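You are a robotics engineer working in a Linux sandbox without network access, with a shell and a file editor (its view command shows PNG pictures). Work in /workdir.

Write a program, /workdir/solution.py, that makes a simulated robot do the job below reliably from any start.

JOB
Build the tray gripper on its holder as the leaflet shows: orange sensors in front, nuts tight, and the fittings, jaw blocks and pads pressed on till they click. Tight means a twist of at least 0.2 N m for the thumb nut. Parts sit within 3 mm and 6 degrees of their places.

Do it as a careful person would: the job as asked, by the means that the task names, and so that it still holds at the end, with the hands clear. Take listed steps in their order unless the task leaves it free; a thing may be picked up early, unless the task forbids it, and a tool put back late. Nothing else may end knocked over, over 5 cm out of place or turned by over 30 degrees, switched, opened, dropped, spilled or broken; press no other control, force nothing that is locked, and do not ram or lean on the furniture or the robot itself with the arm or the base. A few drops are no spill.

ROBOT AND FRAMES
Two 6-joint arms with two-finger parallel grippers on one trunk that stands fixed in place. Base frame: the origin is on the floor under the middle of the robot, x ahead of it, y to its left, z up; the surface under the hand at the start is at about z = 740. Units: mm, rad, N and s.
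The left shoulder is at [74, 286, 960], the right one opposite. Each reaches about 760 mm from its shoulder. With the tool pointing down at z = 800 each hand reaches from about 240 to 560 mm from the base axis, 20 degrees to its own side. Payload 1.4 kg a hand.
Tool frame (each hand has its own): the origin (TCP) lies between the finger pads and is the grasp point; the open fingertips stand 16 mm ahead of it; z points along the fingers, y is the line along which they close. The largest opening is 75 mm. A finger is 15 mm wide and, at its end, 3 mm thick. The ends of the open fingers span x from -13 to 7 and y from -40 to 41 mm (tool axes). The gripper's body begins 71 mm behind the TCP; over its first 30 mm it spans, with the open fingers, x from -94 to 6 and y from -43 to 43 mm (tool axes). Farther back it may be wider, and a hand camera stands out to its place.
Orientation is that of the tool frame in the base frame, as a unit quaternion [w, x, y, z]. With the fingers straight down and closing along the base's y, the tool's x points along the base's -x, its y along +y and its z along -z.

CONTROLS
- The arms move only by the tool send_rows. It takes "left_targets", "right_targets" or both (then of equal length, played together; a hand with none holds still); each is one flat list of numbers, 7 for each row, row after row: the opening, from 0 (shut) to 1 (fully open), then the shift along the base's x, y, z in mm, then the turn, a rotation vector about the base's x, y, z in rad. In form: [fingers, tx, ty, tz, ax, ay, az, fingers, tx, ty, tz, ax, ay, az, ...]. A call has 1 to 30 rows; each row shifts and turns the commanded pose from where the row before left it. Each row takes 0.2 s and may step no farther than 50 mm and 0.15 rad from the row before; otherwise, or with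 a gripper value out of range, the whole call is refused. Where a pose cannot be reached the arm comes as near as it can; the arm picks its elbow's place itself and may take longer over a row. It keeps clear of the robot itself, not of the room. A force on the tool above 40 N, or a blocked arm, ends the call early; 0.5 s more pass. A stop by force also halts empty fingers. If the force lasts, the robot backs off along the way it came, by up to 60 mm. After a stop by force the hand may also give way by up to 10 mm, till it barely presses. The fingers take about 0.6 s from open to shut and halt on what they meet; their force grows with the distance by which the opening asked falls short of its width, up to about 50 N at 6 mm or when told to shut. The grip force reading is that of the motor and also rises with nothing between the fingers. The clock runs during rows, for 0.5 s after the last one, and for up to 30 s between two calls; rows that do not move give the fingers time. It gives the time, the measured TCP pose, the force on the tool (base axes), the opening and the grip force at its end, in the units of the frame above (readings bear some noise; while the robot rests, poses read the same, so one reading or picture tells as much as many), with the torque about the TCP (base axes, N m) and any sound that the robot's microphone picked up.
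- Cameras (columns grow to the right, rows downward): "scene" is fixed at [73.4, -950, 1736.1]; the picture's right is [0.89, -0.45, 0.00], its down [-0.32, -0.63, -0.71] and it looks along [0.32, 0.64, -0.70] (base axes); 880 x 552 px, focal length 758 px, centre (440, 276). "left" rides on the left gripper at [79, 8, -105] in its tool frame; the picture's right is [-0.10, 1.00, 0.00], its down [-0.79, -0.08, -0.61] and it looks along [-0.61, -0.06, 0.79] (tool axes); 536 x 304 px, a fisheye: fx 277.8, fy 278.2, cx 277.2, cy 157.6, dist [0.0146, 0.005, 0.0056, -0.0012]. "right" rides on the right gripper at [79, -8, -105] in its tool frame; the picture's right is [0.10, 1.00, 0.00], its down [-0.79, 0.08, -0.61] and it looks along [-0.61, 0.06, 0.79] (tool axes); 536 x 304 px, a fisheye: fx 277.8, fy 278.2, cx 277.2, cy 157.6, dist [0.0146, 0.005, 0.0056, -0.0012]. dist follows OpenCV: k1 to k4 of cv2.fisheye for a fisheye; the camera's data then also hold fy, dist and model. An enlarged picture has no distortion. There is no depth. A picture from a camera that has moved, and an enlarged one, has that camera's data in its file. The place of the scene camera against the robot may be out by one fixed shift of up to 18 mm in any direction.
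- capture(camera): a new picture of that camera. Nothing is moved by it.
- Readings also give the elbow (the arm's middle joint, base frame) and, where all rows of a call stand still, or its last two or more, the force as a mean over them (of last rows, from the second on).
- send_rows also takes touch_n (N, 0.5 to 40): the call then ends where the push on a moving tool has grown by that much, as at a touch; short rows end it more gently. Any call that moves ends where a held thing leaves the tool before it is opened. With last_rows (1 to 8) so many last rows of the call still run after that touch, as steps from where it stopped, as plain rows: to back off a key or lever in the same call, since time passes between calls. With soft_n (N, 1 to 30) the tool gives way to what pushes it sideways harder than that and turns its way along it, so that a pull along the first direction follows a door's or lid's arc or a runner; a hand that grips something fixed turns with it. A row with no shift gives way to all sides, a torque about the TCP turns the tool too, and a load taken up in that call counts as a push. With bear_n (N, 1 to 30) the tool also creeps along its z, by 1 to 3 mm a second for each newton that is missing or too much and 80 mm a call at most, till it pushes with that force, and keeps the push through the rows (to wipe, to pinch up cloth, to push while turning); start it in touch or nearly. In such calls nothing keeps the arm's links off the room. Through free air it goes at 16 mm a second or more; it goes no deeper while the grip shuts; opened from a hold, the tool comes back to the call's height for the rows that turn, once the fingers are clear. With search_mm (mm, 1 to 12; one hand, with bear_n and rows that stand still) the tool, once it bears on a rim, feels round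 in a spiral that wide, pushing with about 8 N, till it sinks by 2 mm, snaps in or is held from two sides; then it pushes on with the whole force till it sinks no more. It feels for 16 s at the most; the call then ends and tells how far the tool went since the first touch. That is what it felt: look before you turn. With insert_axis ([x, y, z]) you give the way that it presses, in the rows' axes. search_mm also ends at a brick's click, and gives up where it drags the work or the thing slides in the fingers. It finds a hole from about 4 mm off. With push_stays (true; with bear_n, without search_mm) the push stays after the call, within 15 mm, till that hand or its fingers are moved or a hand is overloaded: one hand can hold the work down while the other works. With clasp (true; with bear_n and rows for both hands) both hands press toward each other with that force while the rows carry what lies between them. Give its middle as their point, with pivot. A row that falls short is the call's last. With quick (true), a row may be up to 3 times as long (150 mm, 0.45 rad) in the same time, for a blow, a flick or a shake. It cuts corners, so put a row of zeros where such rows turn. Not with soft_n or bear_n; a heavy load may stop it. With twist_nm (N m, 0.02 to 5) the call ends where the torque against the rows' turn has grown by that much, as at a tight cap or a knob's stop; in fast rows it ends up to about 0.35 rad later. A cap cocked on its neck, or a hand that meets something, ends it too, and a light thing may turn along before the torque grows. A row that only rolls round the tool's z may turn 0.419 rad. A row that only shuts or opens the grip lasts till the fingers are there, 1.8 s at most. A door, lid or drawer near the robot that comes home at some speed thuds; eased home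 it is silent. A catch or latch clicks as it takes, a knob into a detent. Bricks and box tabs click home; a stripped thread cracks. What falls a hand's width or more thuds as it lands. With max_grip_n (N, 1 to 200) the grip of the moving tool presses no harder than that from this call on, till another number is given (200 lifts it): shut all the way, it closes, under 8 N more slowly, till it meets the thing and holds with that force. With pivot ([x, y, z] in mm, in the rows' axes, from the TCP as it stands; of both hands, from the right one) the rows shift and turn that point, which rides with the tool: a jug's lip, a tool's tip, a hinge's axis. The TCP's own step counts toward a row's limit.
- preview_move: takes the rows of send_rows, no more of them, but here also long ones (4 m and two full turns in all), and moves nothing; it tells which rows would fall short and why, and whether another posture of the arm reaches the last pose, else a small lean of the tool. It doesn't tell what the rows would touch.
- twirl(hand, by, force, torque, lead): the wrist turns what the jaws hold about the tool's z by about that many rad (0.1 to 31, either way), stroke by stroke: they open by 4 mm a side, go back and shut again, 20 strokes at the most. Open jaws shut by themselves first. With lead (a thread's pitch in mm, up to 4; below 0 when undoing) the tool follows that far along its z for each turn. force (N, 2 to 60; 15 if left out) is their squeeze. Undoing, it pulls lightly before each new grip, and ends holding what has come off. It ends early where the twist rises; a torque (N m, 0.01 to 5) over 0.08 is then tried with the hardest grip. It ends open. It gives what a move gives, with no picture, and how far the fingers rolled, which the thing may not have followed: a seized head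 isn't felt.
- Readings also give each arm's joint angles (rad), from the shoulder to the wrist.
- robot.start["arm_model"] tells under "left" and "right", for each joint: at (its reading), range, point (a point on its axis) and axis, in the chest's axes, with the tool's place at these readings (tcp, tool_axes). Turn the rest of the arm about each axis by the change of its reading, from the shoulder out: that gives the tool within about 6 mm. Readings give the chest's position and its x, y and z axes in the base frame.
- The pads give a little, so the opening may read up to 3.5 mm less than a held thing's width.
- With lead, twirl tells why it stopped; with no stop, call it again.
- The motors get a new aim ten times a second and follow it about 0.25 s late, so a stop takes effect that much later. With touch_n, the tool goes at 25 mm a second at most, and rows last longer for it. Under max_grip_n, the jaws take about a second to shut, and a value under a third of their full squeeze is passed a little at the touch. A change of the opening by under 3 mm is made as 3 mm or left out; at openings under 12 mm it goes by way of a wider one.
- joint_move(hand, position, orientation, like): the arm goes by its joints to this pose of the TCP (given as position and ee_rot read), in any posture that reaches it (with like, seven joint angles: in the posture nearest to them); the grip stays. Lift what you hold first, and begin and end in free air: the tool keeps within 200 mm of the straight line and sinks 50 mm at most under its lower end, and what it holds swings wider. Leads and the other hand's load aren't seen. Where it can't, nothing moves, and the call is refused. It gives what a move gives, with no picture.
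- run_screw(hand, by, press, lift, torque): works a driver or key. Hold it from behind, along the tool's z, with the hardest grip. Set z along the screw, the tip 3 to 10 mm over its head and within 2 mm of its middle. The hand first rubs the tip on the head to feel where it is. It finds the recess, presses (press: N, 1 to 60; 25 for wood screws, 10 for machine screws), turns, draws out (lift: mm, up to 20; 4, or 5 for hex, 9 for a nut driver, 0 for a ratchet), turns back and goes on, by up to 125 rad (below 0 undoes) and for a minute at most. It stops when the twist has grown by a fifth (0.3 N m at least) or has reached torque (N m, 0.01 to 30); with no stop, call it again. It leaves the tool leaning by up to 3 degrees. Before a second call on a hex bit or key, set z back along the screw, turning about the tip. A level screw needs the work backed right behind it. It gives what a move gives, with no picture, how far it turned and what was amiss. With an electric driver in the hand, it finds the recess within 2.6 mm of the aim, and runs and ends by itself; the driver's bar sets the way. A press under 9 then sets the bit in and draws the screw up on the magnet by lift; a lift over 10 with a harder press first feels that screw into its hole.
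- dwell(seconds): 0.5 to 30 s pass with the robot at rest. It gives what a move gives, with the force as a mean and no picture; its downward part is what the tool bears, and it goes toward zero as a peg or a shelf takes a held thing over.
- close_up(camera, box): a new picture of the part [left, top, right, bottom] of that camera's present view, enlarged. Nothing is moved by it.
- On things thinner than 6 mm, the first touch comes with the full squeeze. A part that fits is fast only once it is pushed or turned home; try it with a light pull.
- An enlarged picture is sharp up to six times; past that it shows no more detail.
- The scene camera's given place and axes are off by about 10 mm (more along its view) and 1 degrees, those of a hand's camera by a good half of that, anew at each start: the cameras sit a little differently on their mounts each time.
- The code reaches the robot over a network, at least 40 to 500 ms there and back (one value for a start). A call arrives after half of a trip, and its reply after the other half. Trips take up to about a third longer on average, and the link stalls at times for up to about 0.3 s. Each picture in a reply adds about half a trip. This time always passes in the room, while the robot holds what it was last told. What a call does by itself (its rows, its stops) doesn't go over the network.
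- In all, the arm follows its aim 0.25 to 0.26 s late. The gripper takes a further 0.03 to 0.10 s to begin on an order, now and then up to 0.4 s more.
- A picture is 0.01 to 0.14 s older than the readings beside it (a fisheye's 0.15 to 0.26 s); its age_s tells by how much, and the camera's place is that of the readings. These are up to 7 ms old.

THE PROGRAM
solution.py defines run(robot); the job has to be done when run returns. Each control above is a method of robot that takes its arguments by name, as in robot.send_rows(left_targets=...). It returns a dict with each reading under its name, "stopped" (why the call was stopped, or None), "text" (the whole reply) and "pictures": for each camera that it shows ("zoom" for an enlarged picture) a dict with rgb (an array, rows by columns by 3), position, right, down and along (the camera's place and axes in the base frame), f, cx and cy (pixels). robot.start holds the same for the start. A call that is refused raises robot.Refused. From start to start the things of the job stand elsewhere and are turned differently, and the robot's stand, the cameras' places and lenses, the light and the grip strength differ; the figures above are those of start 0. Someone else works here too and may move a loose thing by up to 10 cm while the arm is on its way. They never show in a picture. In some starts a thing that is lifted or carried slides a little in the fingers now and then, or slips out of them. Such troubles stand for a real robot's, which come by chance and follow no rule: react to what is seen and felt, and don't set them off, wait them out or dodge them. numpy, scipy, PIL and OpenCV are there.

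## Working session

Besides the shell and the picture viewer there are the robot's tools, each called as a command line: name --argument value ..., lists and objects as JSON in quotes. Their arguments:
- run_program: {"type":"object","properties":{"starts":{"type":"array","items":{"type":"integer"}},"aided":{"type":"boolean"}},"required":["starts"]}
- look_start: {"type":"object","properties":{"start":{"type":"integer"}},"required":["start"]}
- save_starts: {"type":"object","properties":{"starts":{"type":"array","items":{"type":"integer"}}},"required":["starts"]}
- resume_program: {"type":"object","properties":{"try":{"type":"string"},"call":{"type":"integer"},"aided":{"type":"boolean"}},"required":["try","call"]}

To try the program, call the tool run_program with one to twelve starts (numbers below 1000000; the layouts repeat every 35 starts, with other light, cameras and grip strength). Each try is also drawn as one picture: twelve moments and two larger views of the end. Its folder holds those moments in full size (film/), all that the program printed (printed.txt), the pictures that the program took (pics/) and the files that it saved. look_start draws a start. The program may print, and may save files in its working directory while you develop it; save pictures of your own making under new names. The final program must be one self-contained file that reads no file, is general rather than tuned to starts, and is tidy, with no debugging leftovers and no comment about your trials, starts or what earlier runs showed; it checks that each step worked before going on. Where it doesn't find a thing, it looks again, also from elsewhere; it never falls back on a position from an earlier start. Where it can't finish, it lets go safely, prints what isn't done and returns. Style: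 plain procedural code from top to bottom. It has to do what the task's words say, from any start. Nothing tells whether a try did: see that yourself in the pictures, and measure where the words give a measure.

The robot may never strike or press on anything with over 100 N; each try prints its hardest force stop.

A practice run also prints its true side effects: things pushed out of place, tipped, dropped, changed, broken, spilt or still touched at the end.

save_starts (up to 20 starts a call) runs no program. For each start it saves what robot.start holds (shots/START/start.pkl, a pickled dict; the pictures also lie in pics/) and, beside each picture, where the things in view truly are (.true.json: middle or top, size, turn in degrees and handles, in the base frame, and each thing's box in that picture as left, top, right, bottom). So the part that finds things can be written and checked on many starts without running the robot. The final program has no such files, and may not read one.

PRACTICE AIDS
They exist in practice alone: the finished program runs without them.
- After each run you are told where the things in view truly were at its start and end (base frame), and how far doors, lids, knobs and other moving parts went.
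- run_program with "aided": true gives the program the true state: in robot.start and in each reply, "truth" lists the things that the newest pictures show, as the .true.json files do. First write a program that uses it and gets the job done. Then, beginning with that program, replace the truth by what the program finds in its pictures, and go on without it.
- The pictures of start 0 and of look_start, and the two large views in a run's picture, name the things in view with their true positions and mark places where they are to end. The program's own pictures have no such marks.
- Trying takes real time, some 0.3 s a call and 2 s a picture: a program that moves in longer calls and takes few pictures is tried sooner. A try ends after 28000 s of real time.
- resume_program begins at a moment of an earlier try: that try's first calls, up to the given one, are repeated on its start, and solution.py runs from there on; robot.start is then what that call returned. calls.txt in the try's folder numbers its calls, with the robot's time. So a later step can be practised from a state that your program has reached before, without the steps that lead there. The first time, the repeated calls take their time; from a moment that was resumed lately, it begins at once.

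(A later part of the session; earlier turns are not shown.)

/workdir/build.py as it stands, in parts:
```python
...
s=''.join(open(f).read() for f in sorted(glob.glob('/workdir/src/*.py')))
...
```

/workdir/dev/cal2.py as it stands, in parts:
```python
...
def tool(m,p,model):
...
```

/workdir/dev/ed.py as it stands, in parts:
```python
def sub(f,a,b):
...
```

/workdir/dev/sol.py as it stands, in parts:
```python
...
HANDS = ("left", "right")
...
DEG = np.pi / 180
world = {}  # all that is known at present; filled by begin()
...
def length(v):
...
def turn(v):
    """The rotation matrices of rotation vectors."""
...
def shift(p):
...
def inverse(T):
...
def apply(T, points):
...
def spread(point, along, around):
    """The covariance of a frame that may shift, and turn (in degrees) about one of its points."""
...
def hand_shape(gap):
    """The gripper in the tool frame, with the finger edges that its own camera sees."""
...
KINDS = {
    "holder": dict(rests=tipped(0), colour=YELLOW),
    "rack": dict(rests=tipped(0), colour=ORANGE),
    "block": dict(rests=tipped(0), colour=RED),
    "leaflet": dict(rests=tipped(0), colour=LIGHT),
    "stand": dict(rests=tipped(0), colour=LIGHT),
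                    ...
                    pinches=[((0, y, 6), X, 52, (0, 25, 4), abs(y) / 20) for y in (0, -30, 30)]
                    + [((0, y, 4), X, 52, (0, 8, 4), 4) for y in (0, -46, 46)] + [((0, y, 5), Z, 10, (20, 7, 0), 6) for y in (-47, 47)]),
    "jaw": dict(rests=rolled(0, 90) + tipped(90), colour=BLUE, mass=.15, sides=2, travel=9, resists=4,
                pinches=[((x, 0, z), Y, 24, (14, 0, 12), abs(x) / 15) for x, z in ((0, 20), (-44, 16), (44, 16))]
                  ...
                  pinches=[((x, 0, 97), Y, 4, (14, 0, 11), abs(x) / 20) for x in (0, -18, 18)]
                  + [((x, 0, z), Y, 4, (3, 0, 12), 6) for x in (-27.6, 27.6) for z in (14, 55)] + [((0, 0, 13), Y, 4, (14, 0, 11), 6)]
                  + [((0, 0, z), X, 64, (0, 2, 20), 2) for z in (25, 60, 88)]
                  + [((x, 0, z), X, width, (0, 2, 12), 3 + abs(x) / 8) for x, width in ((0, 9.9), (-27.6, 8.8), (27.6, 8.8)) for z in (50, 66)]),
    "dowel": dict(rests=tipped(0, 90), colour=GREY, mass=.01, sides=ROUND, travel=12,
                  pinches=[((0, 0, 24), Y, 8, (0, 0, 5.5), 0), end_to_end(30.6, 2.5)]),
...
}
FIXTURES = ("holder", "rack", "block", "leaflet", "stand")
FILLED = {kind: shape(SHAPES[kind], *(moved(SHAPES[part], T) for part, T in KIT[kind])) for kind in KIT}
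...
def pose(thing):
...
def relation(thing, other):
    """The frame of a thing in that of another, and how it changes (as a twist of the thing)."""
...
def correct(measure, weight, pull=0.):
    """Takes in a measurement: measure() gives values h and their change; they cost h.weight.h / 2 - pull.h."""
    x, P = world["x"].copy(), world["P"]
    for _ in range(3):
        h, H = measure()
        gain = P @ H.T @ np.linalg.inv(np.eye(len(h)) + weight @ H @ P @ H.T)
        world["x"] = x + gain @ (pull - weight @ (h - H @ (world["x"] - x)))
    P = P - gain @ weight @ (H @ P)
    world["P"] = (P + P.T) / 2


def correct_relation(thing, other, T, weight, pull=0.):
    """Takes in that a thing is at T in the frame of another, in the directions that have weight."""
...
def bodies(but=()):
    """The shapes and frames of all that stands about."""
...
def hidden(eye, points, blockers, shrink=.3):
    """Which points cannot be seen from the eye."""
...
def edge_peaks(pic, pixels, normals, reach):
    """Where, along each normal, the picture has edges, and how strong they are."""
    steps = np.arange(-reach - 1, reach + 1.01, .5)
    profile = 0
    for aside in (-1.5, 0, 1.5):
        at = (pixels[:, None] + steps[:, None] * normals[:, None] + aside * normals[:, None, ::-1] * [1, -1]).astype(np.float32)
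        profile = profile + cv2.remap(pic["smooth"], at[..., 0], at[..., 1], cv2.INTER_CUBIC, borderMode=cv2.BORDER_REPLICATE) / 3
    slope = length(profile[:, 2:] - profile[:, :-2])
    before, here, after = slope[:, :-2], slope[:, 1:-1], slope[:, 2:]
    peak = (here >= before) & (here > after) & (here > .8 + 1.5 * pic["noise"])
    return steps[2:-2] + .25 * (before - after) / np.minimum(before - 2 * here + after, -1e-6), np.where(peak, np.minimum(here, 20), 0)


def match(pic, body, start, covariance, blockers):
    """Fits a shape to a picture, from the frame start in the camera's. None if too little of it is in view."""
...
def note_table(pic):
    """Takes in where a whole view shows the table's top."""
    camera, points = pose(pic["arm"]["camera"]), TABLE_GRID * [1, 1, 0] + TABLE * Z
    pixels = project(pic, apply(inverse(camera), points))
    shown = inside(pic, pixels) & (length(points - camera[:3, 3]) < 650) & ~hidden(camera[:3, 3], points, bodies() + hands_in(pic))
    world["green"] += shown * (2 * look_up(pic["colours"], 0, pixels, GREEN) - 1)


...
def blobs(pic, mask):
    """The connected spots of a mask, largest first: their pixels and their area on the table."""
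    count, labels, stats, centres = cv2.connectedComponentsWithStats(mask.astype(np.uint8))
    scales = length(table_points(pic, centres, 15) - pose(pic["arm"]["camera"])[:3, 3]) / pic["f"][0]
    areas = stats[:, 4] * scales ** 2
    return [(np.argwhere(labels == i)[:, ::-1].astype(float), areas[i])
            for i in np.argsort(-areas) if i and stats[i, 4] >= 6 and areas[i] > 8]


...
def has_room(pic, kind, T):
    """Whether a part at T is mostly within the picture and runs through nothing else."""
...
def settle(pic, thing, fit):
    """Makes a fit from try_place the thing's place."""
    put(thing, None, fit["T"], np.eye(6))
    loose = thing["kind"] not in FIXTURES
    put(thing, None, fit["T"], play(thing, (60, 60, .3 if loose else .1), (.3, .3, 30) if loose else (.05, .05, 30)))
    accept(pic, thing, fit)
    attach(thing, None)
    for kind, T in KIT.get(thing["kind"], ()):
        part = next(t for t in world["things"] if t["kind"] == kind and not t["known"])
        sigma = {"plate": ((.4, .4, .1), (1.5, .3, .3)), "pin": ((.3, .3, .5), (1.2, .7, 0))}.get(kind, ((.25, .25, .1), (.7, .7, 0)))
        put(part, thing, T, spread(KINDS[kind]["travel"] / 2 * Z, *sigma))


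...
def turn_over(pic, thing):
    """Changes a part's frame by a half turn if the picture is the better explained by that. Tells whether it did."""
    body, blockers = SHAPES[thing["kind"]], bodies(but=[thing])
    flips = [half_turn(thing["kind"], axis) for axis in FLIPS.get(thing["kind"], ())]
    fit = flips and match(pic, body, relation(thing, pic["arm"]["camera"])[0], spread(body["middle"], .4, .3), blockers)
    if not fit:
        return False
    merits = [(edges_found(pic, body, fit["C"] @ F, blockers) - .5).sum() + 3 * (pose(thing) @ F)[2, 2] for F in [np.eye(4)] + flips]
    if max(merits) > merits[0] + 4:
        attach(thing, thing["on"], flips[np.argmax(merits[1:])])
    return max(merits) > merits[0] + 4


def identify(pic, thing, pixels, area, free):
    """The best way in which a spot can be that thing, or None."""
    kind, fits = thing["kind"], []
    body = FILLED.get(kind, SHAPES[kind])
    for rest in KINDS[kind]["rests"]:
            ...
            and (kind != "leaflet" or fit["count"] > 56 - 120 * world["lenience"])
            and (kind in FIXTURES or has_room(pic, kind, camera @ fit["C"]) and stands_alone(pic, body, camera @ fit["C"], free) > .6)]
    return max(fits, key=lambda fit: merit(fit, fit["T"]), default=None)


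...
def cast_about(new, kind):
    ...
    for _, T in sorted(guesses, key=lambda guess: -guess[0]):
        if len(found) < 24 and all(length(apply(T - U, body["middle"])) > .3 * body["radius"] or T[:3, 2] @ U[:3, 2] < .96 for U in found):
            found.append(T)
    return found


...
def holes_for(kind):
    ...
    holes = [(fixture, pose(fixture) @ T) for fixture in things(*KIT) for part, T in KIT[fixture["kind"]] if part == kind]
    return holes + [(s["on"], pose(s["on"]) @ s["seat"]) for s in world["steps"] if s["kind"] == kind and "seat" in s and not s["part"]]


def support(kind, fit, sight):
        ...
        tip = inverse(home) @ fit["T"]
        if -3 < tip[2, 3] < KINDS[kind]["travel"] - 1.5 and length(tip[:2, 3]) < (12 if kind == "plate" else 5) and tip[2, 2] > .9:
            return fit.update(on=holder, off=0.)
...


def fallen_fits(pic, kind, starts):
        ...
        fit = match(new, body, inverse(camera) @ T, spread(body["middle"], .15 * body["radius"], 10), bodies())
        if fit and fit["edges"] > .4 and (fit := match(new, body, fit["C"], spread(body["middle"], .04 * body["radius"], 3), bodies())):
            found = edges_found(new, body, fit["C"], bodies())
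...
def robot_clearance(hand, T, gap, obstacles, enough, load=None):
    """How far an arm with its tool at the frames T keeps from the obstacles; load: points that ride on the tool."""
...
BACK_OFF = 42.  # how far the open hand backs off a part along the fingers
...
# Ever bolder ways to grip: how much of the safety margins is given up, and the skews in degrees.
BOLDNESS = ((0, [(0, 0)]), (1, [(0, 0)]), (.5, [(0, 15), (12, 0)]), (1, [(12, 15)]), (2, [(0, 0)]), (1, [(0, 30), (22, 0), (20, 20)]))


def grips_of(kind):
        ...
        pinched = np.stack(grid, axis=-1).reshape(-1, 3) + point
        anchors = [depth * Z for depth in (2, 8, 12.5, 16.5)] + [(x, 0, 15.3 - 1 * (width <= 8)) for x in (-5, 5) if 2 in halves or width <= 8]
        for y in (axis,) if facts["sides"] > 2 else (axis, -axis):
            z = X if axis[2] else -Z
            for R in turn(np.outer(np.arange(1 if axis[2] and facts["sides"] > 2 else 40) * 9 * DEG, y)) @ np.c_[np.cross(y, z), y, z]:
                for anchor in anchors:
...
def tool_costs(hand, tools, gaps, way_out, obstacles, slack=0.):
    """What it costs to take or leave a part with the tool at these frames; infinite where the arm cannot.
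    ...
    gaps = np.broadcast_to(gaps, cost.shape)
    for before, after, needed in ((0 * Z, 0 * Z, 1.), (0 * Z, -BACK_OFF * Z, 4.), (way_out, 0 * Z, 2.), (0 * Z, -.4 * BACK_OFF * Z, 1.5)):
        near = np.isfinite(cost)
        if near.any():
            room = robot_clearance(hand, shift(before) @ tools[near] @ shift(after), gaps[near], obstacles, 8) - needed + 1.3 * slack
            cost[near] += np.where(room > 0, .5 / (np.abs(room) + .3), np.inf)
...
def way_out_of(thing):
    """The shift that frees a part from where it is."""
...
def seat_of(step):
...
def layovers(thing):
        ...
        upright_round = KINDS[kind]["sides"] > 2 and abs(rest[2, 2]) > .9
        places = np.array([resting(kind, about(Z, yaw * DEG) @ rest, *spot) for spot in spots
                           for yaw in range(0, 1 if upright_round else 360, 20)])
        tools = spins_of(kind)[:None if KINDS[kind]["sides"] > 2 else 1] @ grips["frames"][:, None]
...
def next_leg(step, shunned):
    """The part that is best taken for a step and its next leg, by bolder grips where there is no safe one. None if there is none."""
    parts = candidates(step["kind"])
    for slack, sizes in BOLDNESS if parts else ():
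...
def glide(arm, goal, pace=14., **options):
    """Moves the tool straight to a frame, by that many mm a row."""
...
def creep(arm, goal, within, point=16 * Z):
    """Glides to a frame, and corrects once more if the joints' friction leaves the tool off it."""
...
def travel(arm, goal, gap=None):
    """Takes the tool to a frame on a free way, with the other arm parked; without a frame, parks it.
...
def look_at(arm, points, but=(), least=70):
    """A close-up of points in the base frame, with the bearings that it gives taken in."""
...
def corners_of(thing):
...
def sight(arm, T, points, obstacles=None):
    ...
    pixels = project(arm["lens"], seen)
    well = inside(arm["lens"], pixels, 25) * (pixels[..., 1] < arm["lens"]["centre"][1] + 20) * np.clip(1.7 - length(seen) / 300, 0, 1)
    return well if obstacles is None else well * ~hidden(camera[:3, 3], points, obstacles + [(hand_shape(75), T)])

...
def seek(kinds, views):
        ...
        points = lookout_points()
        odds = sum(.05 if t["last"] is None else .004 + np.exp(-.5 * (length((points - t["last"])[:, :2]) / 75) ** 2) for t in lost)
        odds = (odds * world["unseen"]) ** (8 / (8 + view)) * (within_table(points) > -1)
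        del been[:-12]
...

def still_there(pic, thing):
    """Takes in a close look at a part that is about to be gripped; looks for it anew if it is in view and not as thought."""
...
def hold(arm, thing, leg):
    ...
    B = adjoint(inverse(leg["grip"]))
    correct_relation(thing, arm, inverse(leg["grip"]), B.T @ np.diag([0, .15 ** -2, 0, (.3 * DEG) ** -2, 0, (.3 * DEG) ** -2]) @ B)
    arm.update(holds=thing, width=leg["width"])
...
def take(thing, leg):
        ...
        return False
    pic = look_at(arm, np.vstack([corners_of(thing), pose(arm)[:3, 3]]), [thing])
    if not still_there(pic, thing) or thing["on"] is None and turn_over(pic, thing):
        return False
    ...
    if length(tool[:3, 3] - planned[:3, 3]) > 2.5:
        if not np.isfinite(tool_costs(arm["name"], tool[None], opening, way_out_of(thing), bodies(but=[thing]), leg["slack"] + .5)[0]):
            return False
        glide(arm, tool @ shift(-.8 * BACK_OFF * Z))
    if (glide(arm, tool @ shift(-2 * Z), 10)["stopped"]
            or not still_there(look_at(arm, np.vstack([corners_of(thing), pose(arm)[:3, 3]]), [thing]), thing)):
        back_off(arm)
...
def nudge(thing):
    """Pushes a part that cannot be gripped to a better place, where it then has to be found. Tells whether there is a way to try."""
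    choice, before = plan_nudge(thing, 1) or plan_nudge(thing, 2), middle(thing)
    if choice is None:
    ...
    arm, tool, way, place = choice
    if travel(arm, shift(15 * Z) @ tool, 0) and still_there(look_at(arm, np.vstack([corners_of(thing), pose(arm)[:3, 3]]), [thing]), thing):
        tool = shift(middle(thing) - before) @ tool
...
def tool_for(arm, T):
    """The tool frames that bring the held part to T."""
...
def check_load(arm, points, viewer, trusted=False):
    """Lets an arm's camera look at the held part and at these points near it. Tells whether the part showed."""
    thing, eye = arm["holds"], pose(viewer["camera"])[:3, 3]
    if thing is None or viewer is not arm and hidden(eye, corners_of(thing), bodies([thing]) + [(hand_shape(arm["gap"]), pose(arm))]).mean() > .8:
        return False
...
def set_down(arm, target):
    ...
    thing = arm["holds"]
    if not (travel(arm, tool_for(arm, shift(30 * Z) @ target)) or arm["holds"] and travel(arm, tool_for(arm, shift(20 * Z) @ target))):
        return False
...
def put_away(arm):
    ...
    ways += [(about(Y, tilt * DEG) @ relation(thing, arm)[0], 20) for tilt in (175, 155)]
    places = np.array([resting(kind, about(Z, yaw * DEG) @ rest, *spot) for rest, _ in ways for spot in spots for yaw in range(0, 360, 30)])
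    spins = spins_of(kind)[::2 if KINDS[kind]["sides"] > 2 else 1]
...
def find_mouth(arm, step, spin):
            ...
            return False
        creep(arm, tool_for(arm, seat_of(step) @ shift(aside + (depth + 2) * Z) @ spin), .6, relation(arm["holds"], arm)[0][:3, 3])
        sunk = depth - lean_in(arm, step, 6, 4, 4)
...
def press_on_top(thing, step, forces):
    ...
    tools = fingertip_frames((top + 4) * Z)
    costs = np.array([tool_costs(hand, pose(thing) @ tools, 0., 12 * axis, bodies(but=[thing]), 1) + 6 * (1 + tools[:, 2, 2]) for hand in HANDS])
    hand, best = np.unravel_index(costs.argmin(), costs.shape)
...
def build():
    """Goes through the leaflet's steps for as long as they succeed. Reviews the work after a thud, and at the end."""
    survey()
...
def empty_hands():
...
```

```bash
cd /workdir; cat > /tmp/p52.py <<'E'
from ed import *
sub('25_parts.py','''for y in (0, -46, 46)] + [((0, y, 5), Z''','''for y in (0, -46, 46)]
                    + [((0, y, 5), Z''')
sub('25_parts.py','''for z in (14, 55)] + [((0, 0, 13)''','''for z in (14, 55)]
                  + [((0, 0, 13)''')
sub('25_parts.py','''3 + abs(x) / 8) for x, width in''','''3 + abs(x) / 8)
                     for x, width in''')
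sub('50_vision.py','''    return steps[2:-2] + .25 * (before - after) / np.minimum(before - 2 * here + after, -1e-6), np.where(peak, np.minimum(here, 20), 0)''',
'''    offsets = steps[2:-2] + .25 * (before - after) / np.minimum(before - 2 * here + after, -1e-6)
    return offsets, np.where(peak, np.minimum(here, 20), 0)''')
sub('50_vision.py','''(length(points - camera[:3, 3]) < 650) & ~hidden(camera''','''(length(points - camera[:3, 3]) < 650)
    shown &= ~hidden(camera''')
sub('50_vision.py','''        sigma = {"plate": ((.4, .4, .1), (1.5, .3, .3)), "pin": ((.3, .3, .5), (1.2, .7, 0))}.get(kind, ((.25, .25, .1), (.7, .7, 0)))
''','''        sigma = KIT_PLAY.get(kind, ((.25, .25, .1), (.7, .7, 0)))
''')
sub('25_parts.py','''FIXTURES = (''','''KIT_PLAY = {"plate": ((.4, .4, .1), (1.5, .3, .3)), "pin": ((.3, .3, .5), (1.2, .7, 0))}  # in mm and in degrees
FIXTURES = (''')
sub('50_vision.py','''(pose(thing) @ F)[2, 2] for F in''','''(pose(thing) @ F)[2, 2]
              for F in''')
sub('50_vision.py','''has_room(pic, kind, camera @ fit["C"]) and stands_alone''','''has_room(pic, kind, camera @ fit["C"])
                 and stands_alone''')
sub('50_vision.py','count, labels, stats, centres =','_, labels, stats, centres =')
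sub('55_fallen.py','''        if len(found) < 24 and all(length(apply(T - U, body["middle"])) > .3 * body["radius"] or T[:3, 2] @ U[:3, 2] < .96 for U in found):''',
'''        unlike = (length(apply(T - U, body["middle"])) > .3 * body["radius"] or T[:3, 2] @ U[:3, 2] < .96 for U in found)
        if len(found) < 24 and all(unlike):''')
sub('55_fallen.py','''    return holes + [(s["on"], pose(s["on"]) @ s["seat"]) for s in world["steps"] if s["kind"] == kind and "seat" in s and not s["part"]]''',
'''    steps = [step for step in world["steps"] if step["kind"] == kind and "seat" in step and not step["part"]]
    return holes + [(step["on"], seat_of(step)) for step in steps]''')
sub('55_fallen.py','''        if -3 < tip[2, 3] < KINDS[kind]["travel"] - 1.5 and length(tip[:2, 3]) < (12 if kind == "plate" else 5) and tip[2, 2] > .9:''',
'''        lined_up = length(tip[:2, 3]) < (12 if kind == "plate" else 5) and tip[2, 2] > .9
        if lined_up and -3 < tip[2, 3] < KINDS[kind]["travel"] - 1.5:''')
sub('55_fallen.py','''        if fit and fit["edges"] > .4 and (fit := match(new, body, fit["C"], spread(body["middle"], .04 * body["radius"], 3), bodies())):''',
'''        narrow = spread(body["middle"], .04 * body["radius"], 3)
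        if fit and fit["edges"] > .4 and (fit := match(new, body, fit["C"], narrow, bodies())):''')
sub('60_plan.py','''(1, [(12, 15)]), (2, [(0, 0)]), (1,''','''(1, [(12, 15)]), (2, [(0, 0)]),
            (1,''')
sub('60_plan.py','''(2, 8, 12.5, 16.5)] + [(x, 0''','''(2, 8, 12.5, 16.5)]
        anchors += [(x, 0''')
sub('60_plan.py','''            for R in turn(np.outer(np.arange(1 if axis[2] and facts["sides"] > 2 else 40) * 9 * DEG, y)) @ np.c_''','''            tilts = np.arange(1 if axis[2] and facts["sides"] > 2 else 40) * 9 * DEG
            for R in turn(np.outer(tilts, y)) @ np.c_''')
sub('60_plan.py','''    for before, after, needed in ((0 * Z, 0 * Z, 1.), (0 * Z, -BACK_OFF * Z, 4.), (way_out, 0 * Z, 2.), (0 * Z, -.4 * BACK_OFF * Z, 1.5)):''',
'''    for away, back, needed in ((0, 0, 1.), (0, 1, 4.), (1, 0, 2.), (0, .4, 1.5)):''')
sub('60_plan.py','''            room = robot_clearance(hand, shift(before) @ tools[near] @ shift(after), gaps[near], obstacles, 8) - needed + 1.3 * slack''',
'''            frames = shift(away * way_out) @ tools[near] @ shift(-back * BACK_OFF * Z)
            room = robot_clearance(hand, frames, gaps[near], obstacles, 8) - needed + 1.3 * slack''')
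sub('60_plan.py','''by bolder grips where there is no safe one. None if there is none."""''','''by bolder grips where there is no safe one.
    None if there is none."""''')
sub('70_motion.py','''["centre"][1] + 20) * np.clip(1.7''','''["centre"][1] + 20)
    well = well * np.clip(1.7''')
sub('70_motion.py','''/ 75) ** 2) for t in lost)''','''/ 75) ** 2)
                   for t in lost)''')
sub('80_work.py','''    correct_relation(thing, arm, inverse(leg["grip"]), B.T @ np.diag([0, .15 ** -2, 0, (.3 * DEG) ** -2, 0, (.3 * DEG) ** -2]) @ B)''',
'''    weight = np.diag([0, .15 ** -2, 0, (.3 * DEG) ** -2, 0, (.3 * DEG) ** -2])
    correct_relation(thing, arm, inverse(leg["grip"]), B.T @ weight @ B)''')
sub('80_work.py','''        if not np.isfinite(tool_costs(arm["name"], tool[None], opening, way_out_of(thing), bodies(but=[thing]), leg["slack"] + .5)[0]):''',
'''        cost = tool_costs(arm["name"], tool[None], opening, way_out_of(thing), bodies(but=[thing]), leg["slack"] + .5)[0]
        if not np.isfinite(cost):''')
sub('80_work.py','''where it then has to be found. Tells whether''','''where it then has to be found.
    Tells whether''')
sub('80_work.py','''def still_there(pic, thing):''','''def look_past_fingers(arm, thing):
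    """A close-up of a part and the fingertips."""
    return look_at(arm, np.vstack([corners_of(thing), pose(arm)[:3, 3]]), [thing])


def still_there(pic, thing):''')
sub('80_work.py','''    pic = look_at(arm, np.vstack([corners_of(thing), pose(arm)[:3, 3]]), [thing])
''','''    pic = look_past_fingers(arm, thing)
''')
sub('80_work.py','''    if (glide(arm, tool @ shift(-2 * Z), 10)["stopped"]
            or not still_there(look_at(arm, np.vstack([corners_of(thing), pose(arm)[:3, 3]]), [thing]), thing)):''',
'''    if glide(arm, tool @ shift(-2 * Z), 10)["stopped"] or not still_there(look_past_fingers(arm, thing), thing):''')
sub('80_work.py','''still_there(look_at(arm, np.vstack([corners_of(thing), pose(arm)[:3, 3]]), [thing]), thing):''','''still_there(look_past_fingers(arm, thing), thing):''')
sub('80_work.py','''    thing, eye = arm["holds"], pose(viewer["camera"])[:3, 3]
    if thing is None or viewer is not arm and hidden(eye, corners_of(thing), bodies([thing]) + [(hand_shape(arm["gap"]), pose(arm))]).mean() > .8:''',
'''    thing, eye, hand = arm["holds"], pose(viewer["camera"])[:3, 3], (hand_shape(arm["gap"]), pose(arm))
    if thing is None or viewer is not arm and hidden(eye, corners_of(thing), bodies([thing]) + [hand]).mean() > .8:''')
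sub('80_work.py','''    if not (travel(arm, tool_for(arm, shift(30 * Z) @ target)) or arm["holds"] and travel(arm, tool_for(arm, shift(20 * Z) @ target))):''',
'''    if not any(arm["holds"] and travel(arm, tool_for(arm, shift(height * Z) @ target)) for height in (30, 20)):''')
sub('80_work.py','''@ rest, *spot) for rest, _ in ways for spot''','''@ rest, *spot)
                       for rest, _ in ways for spot''')
sub('80_work.py','''        creep(arm, tool_for(arm, seat_of(step) @ shift(aside + (depth + 2) * Z) @ spin), .6, relation(arm["holds"], arm)[0][:3, 3])''',
'''        tip = relation(arm["holds"], arm)[0][:3, 3]
        creep(arm, tool_for(arm, seat_of(step) @ shift(aside + (depth + 2) * Z) @ spin), .6, tip)''')
sub('80_work.py','''bodies(but=[thing]), 1) + 6 * (1 + tools[:, 2, 2]) for hand in HANDS])''','''bodies(but=[thing]), 1) for hand in HANDS])
    costs += 6 * (1 + tools[:, 2, 2])''')
sub('90_run.py','''    """Goes through the leaflet's steps for as long as they succeed. Reviews the work after a thud, and at the end."""''',
'''    """Goes through the leaflet's open steps for as long as they succeed. Reviews the work after a thud, and at the end."""''')
sub('90_run.py','''    for _ in range(3):
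        try:
            empty_hands()
            build()
            break
        except (robot.Refused, ValueError, RuntimeError) as trouble:
            print("Interrupted:", trouble)
''','''    for _ in range(3):
        try:
            if not all(step["part"] for step in world["steps"]):
                empty_hands()
                build()
        except (robot.Refused, ValueError, RuntimeError, LookupError, TypeError) as trouble:
            print("Interrupted:", trouble)
''')
E
cd dev; PYTHONPATH=. python3 /tmp/p52.py; cd ..; python3 build.py dev/hook.py; awk 'length>130' dev/sol.py | wc -l; cd dev; OMP_NUM_THREADS=1 timeout 200 python3 tl.py "[3]" 0 path 2>&1 | tail -5 | cut -c1-300; df -h /workdir | tail -1
```

```text
2867 lines
0
3 0 [431.  50.] 14s legs 22: jaw l[20 w32 t38s12>t-54s0 sl0.5 sk-12,0 3s] l[6 w24 t-45s0>t45s0]
/dev/vda        252G   17G   65G  21% /
```

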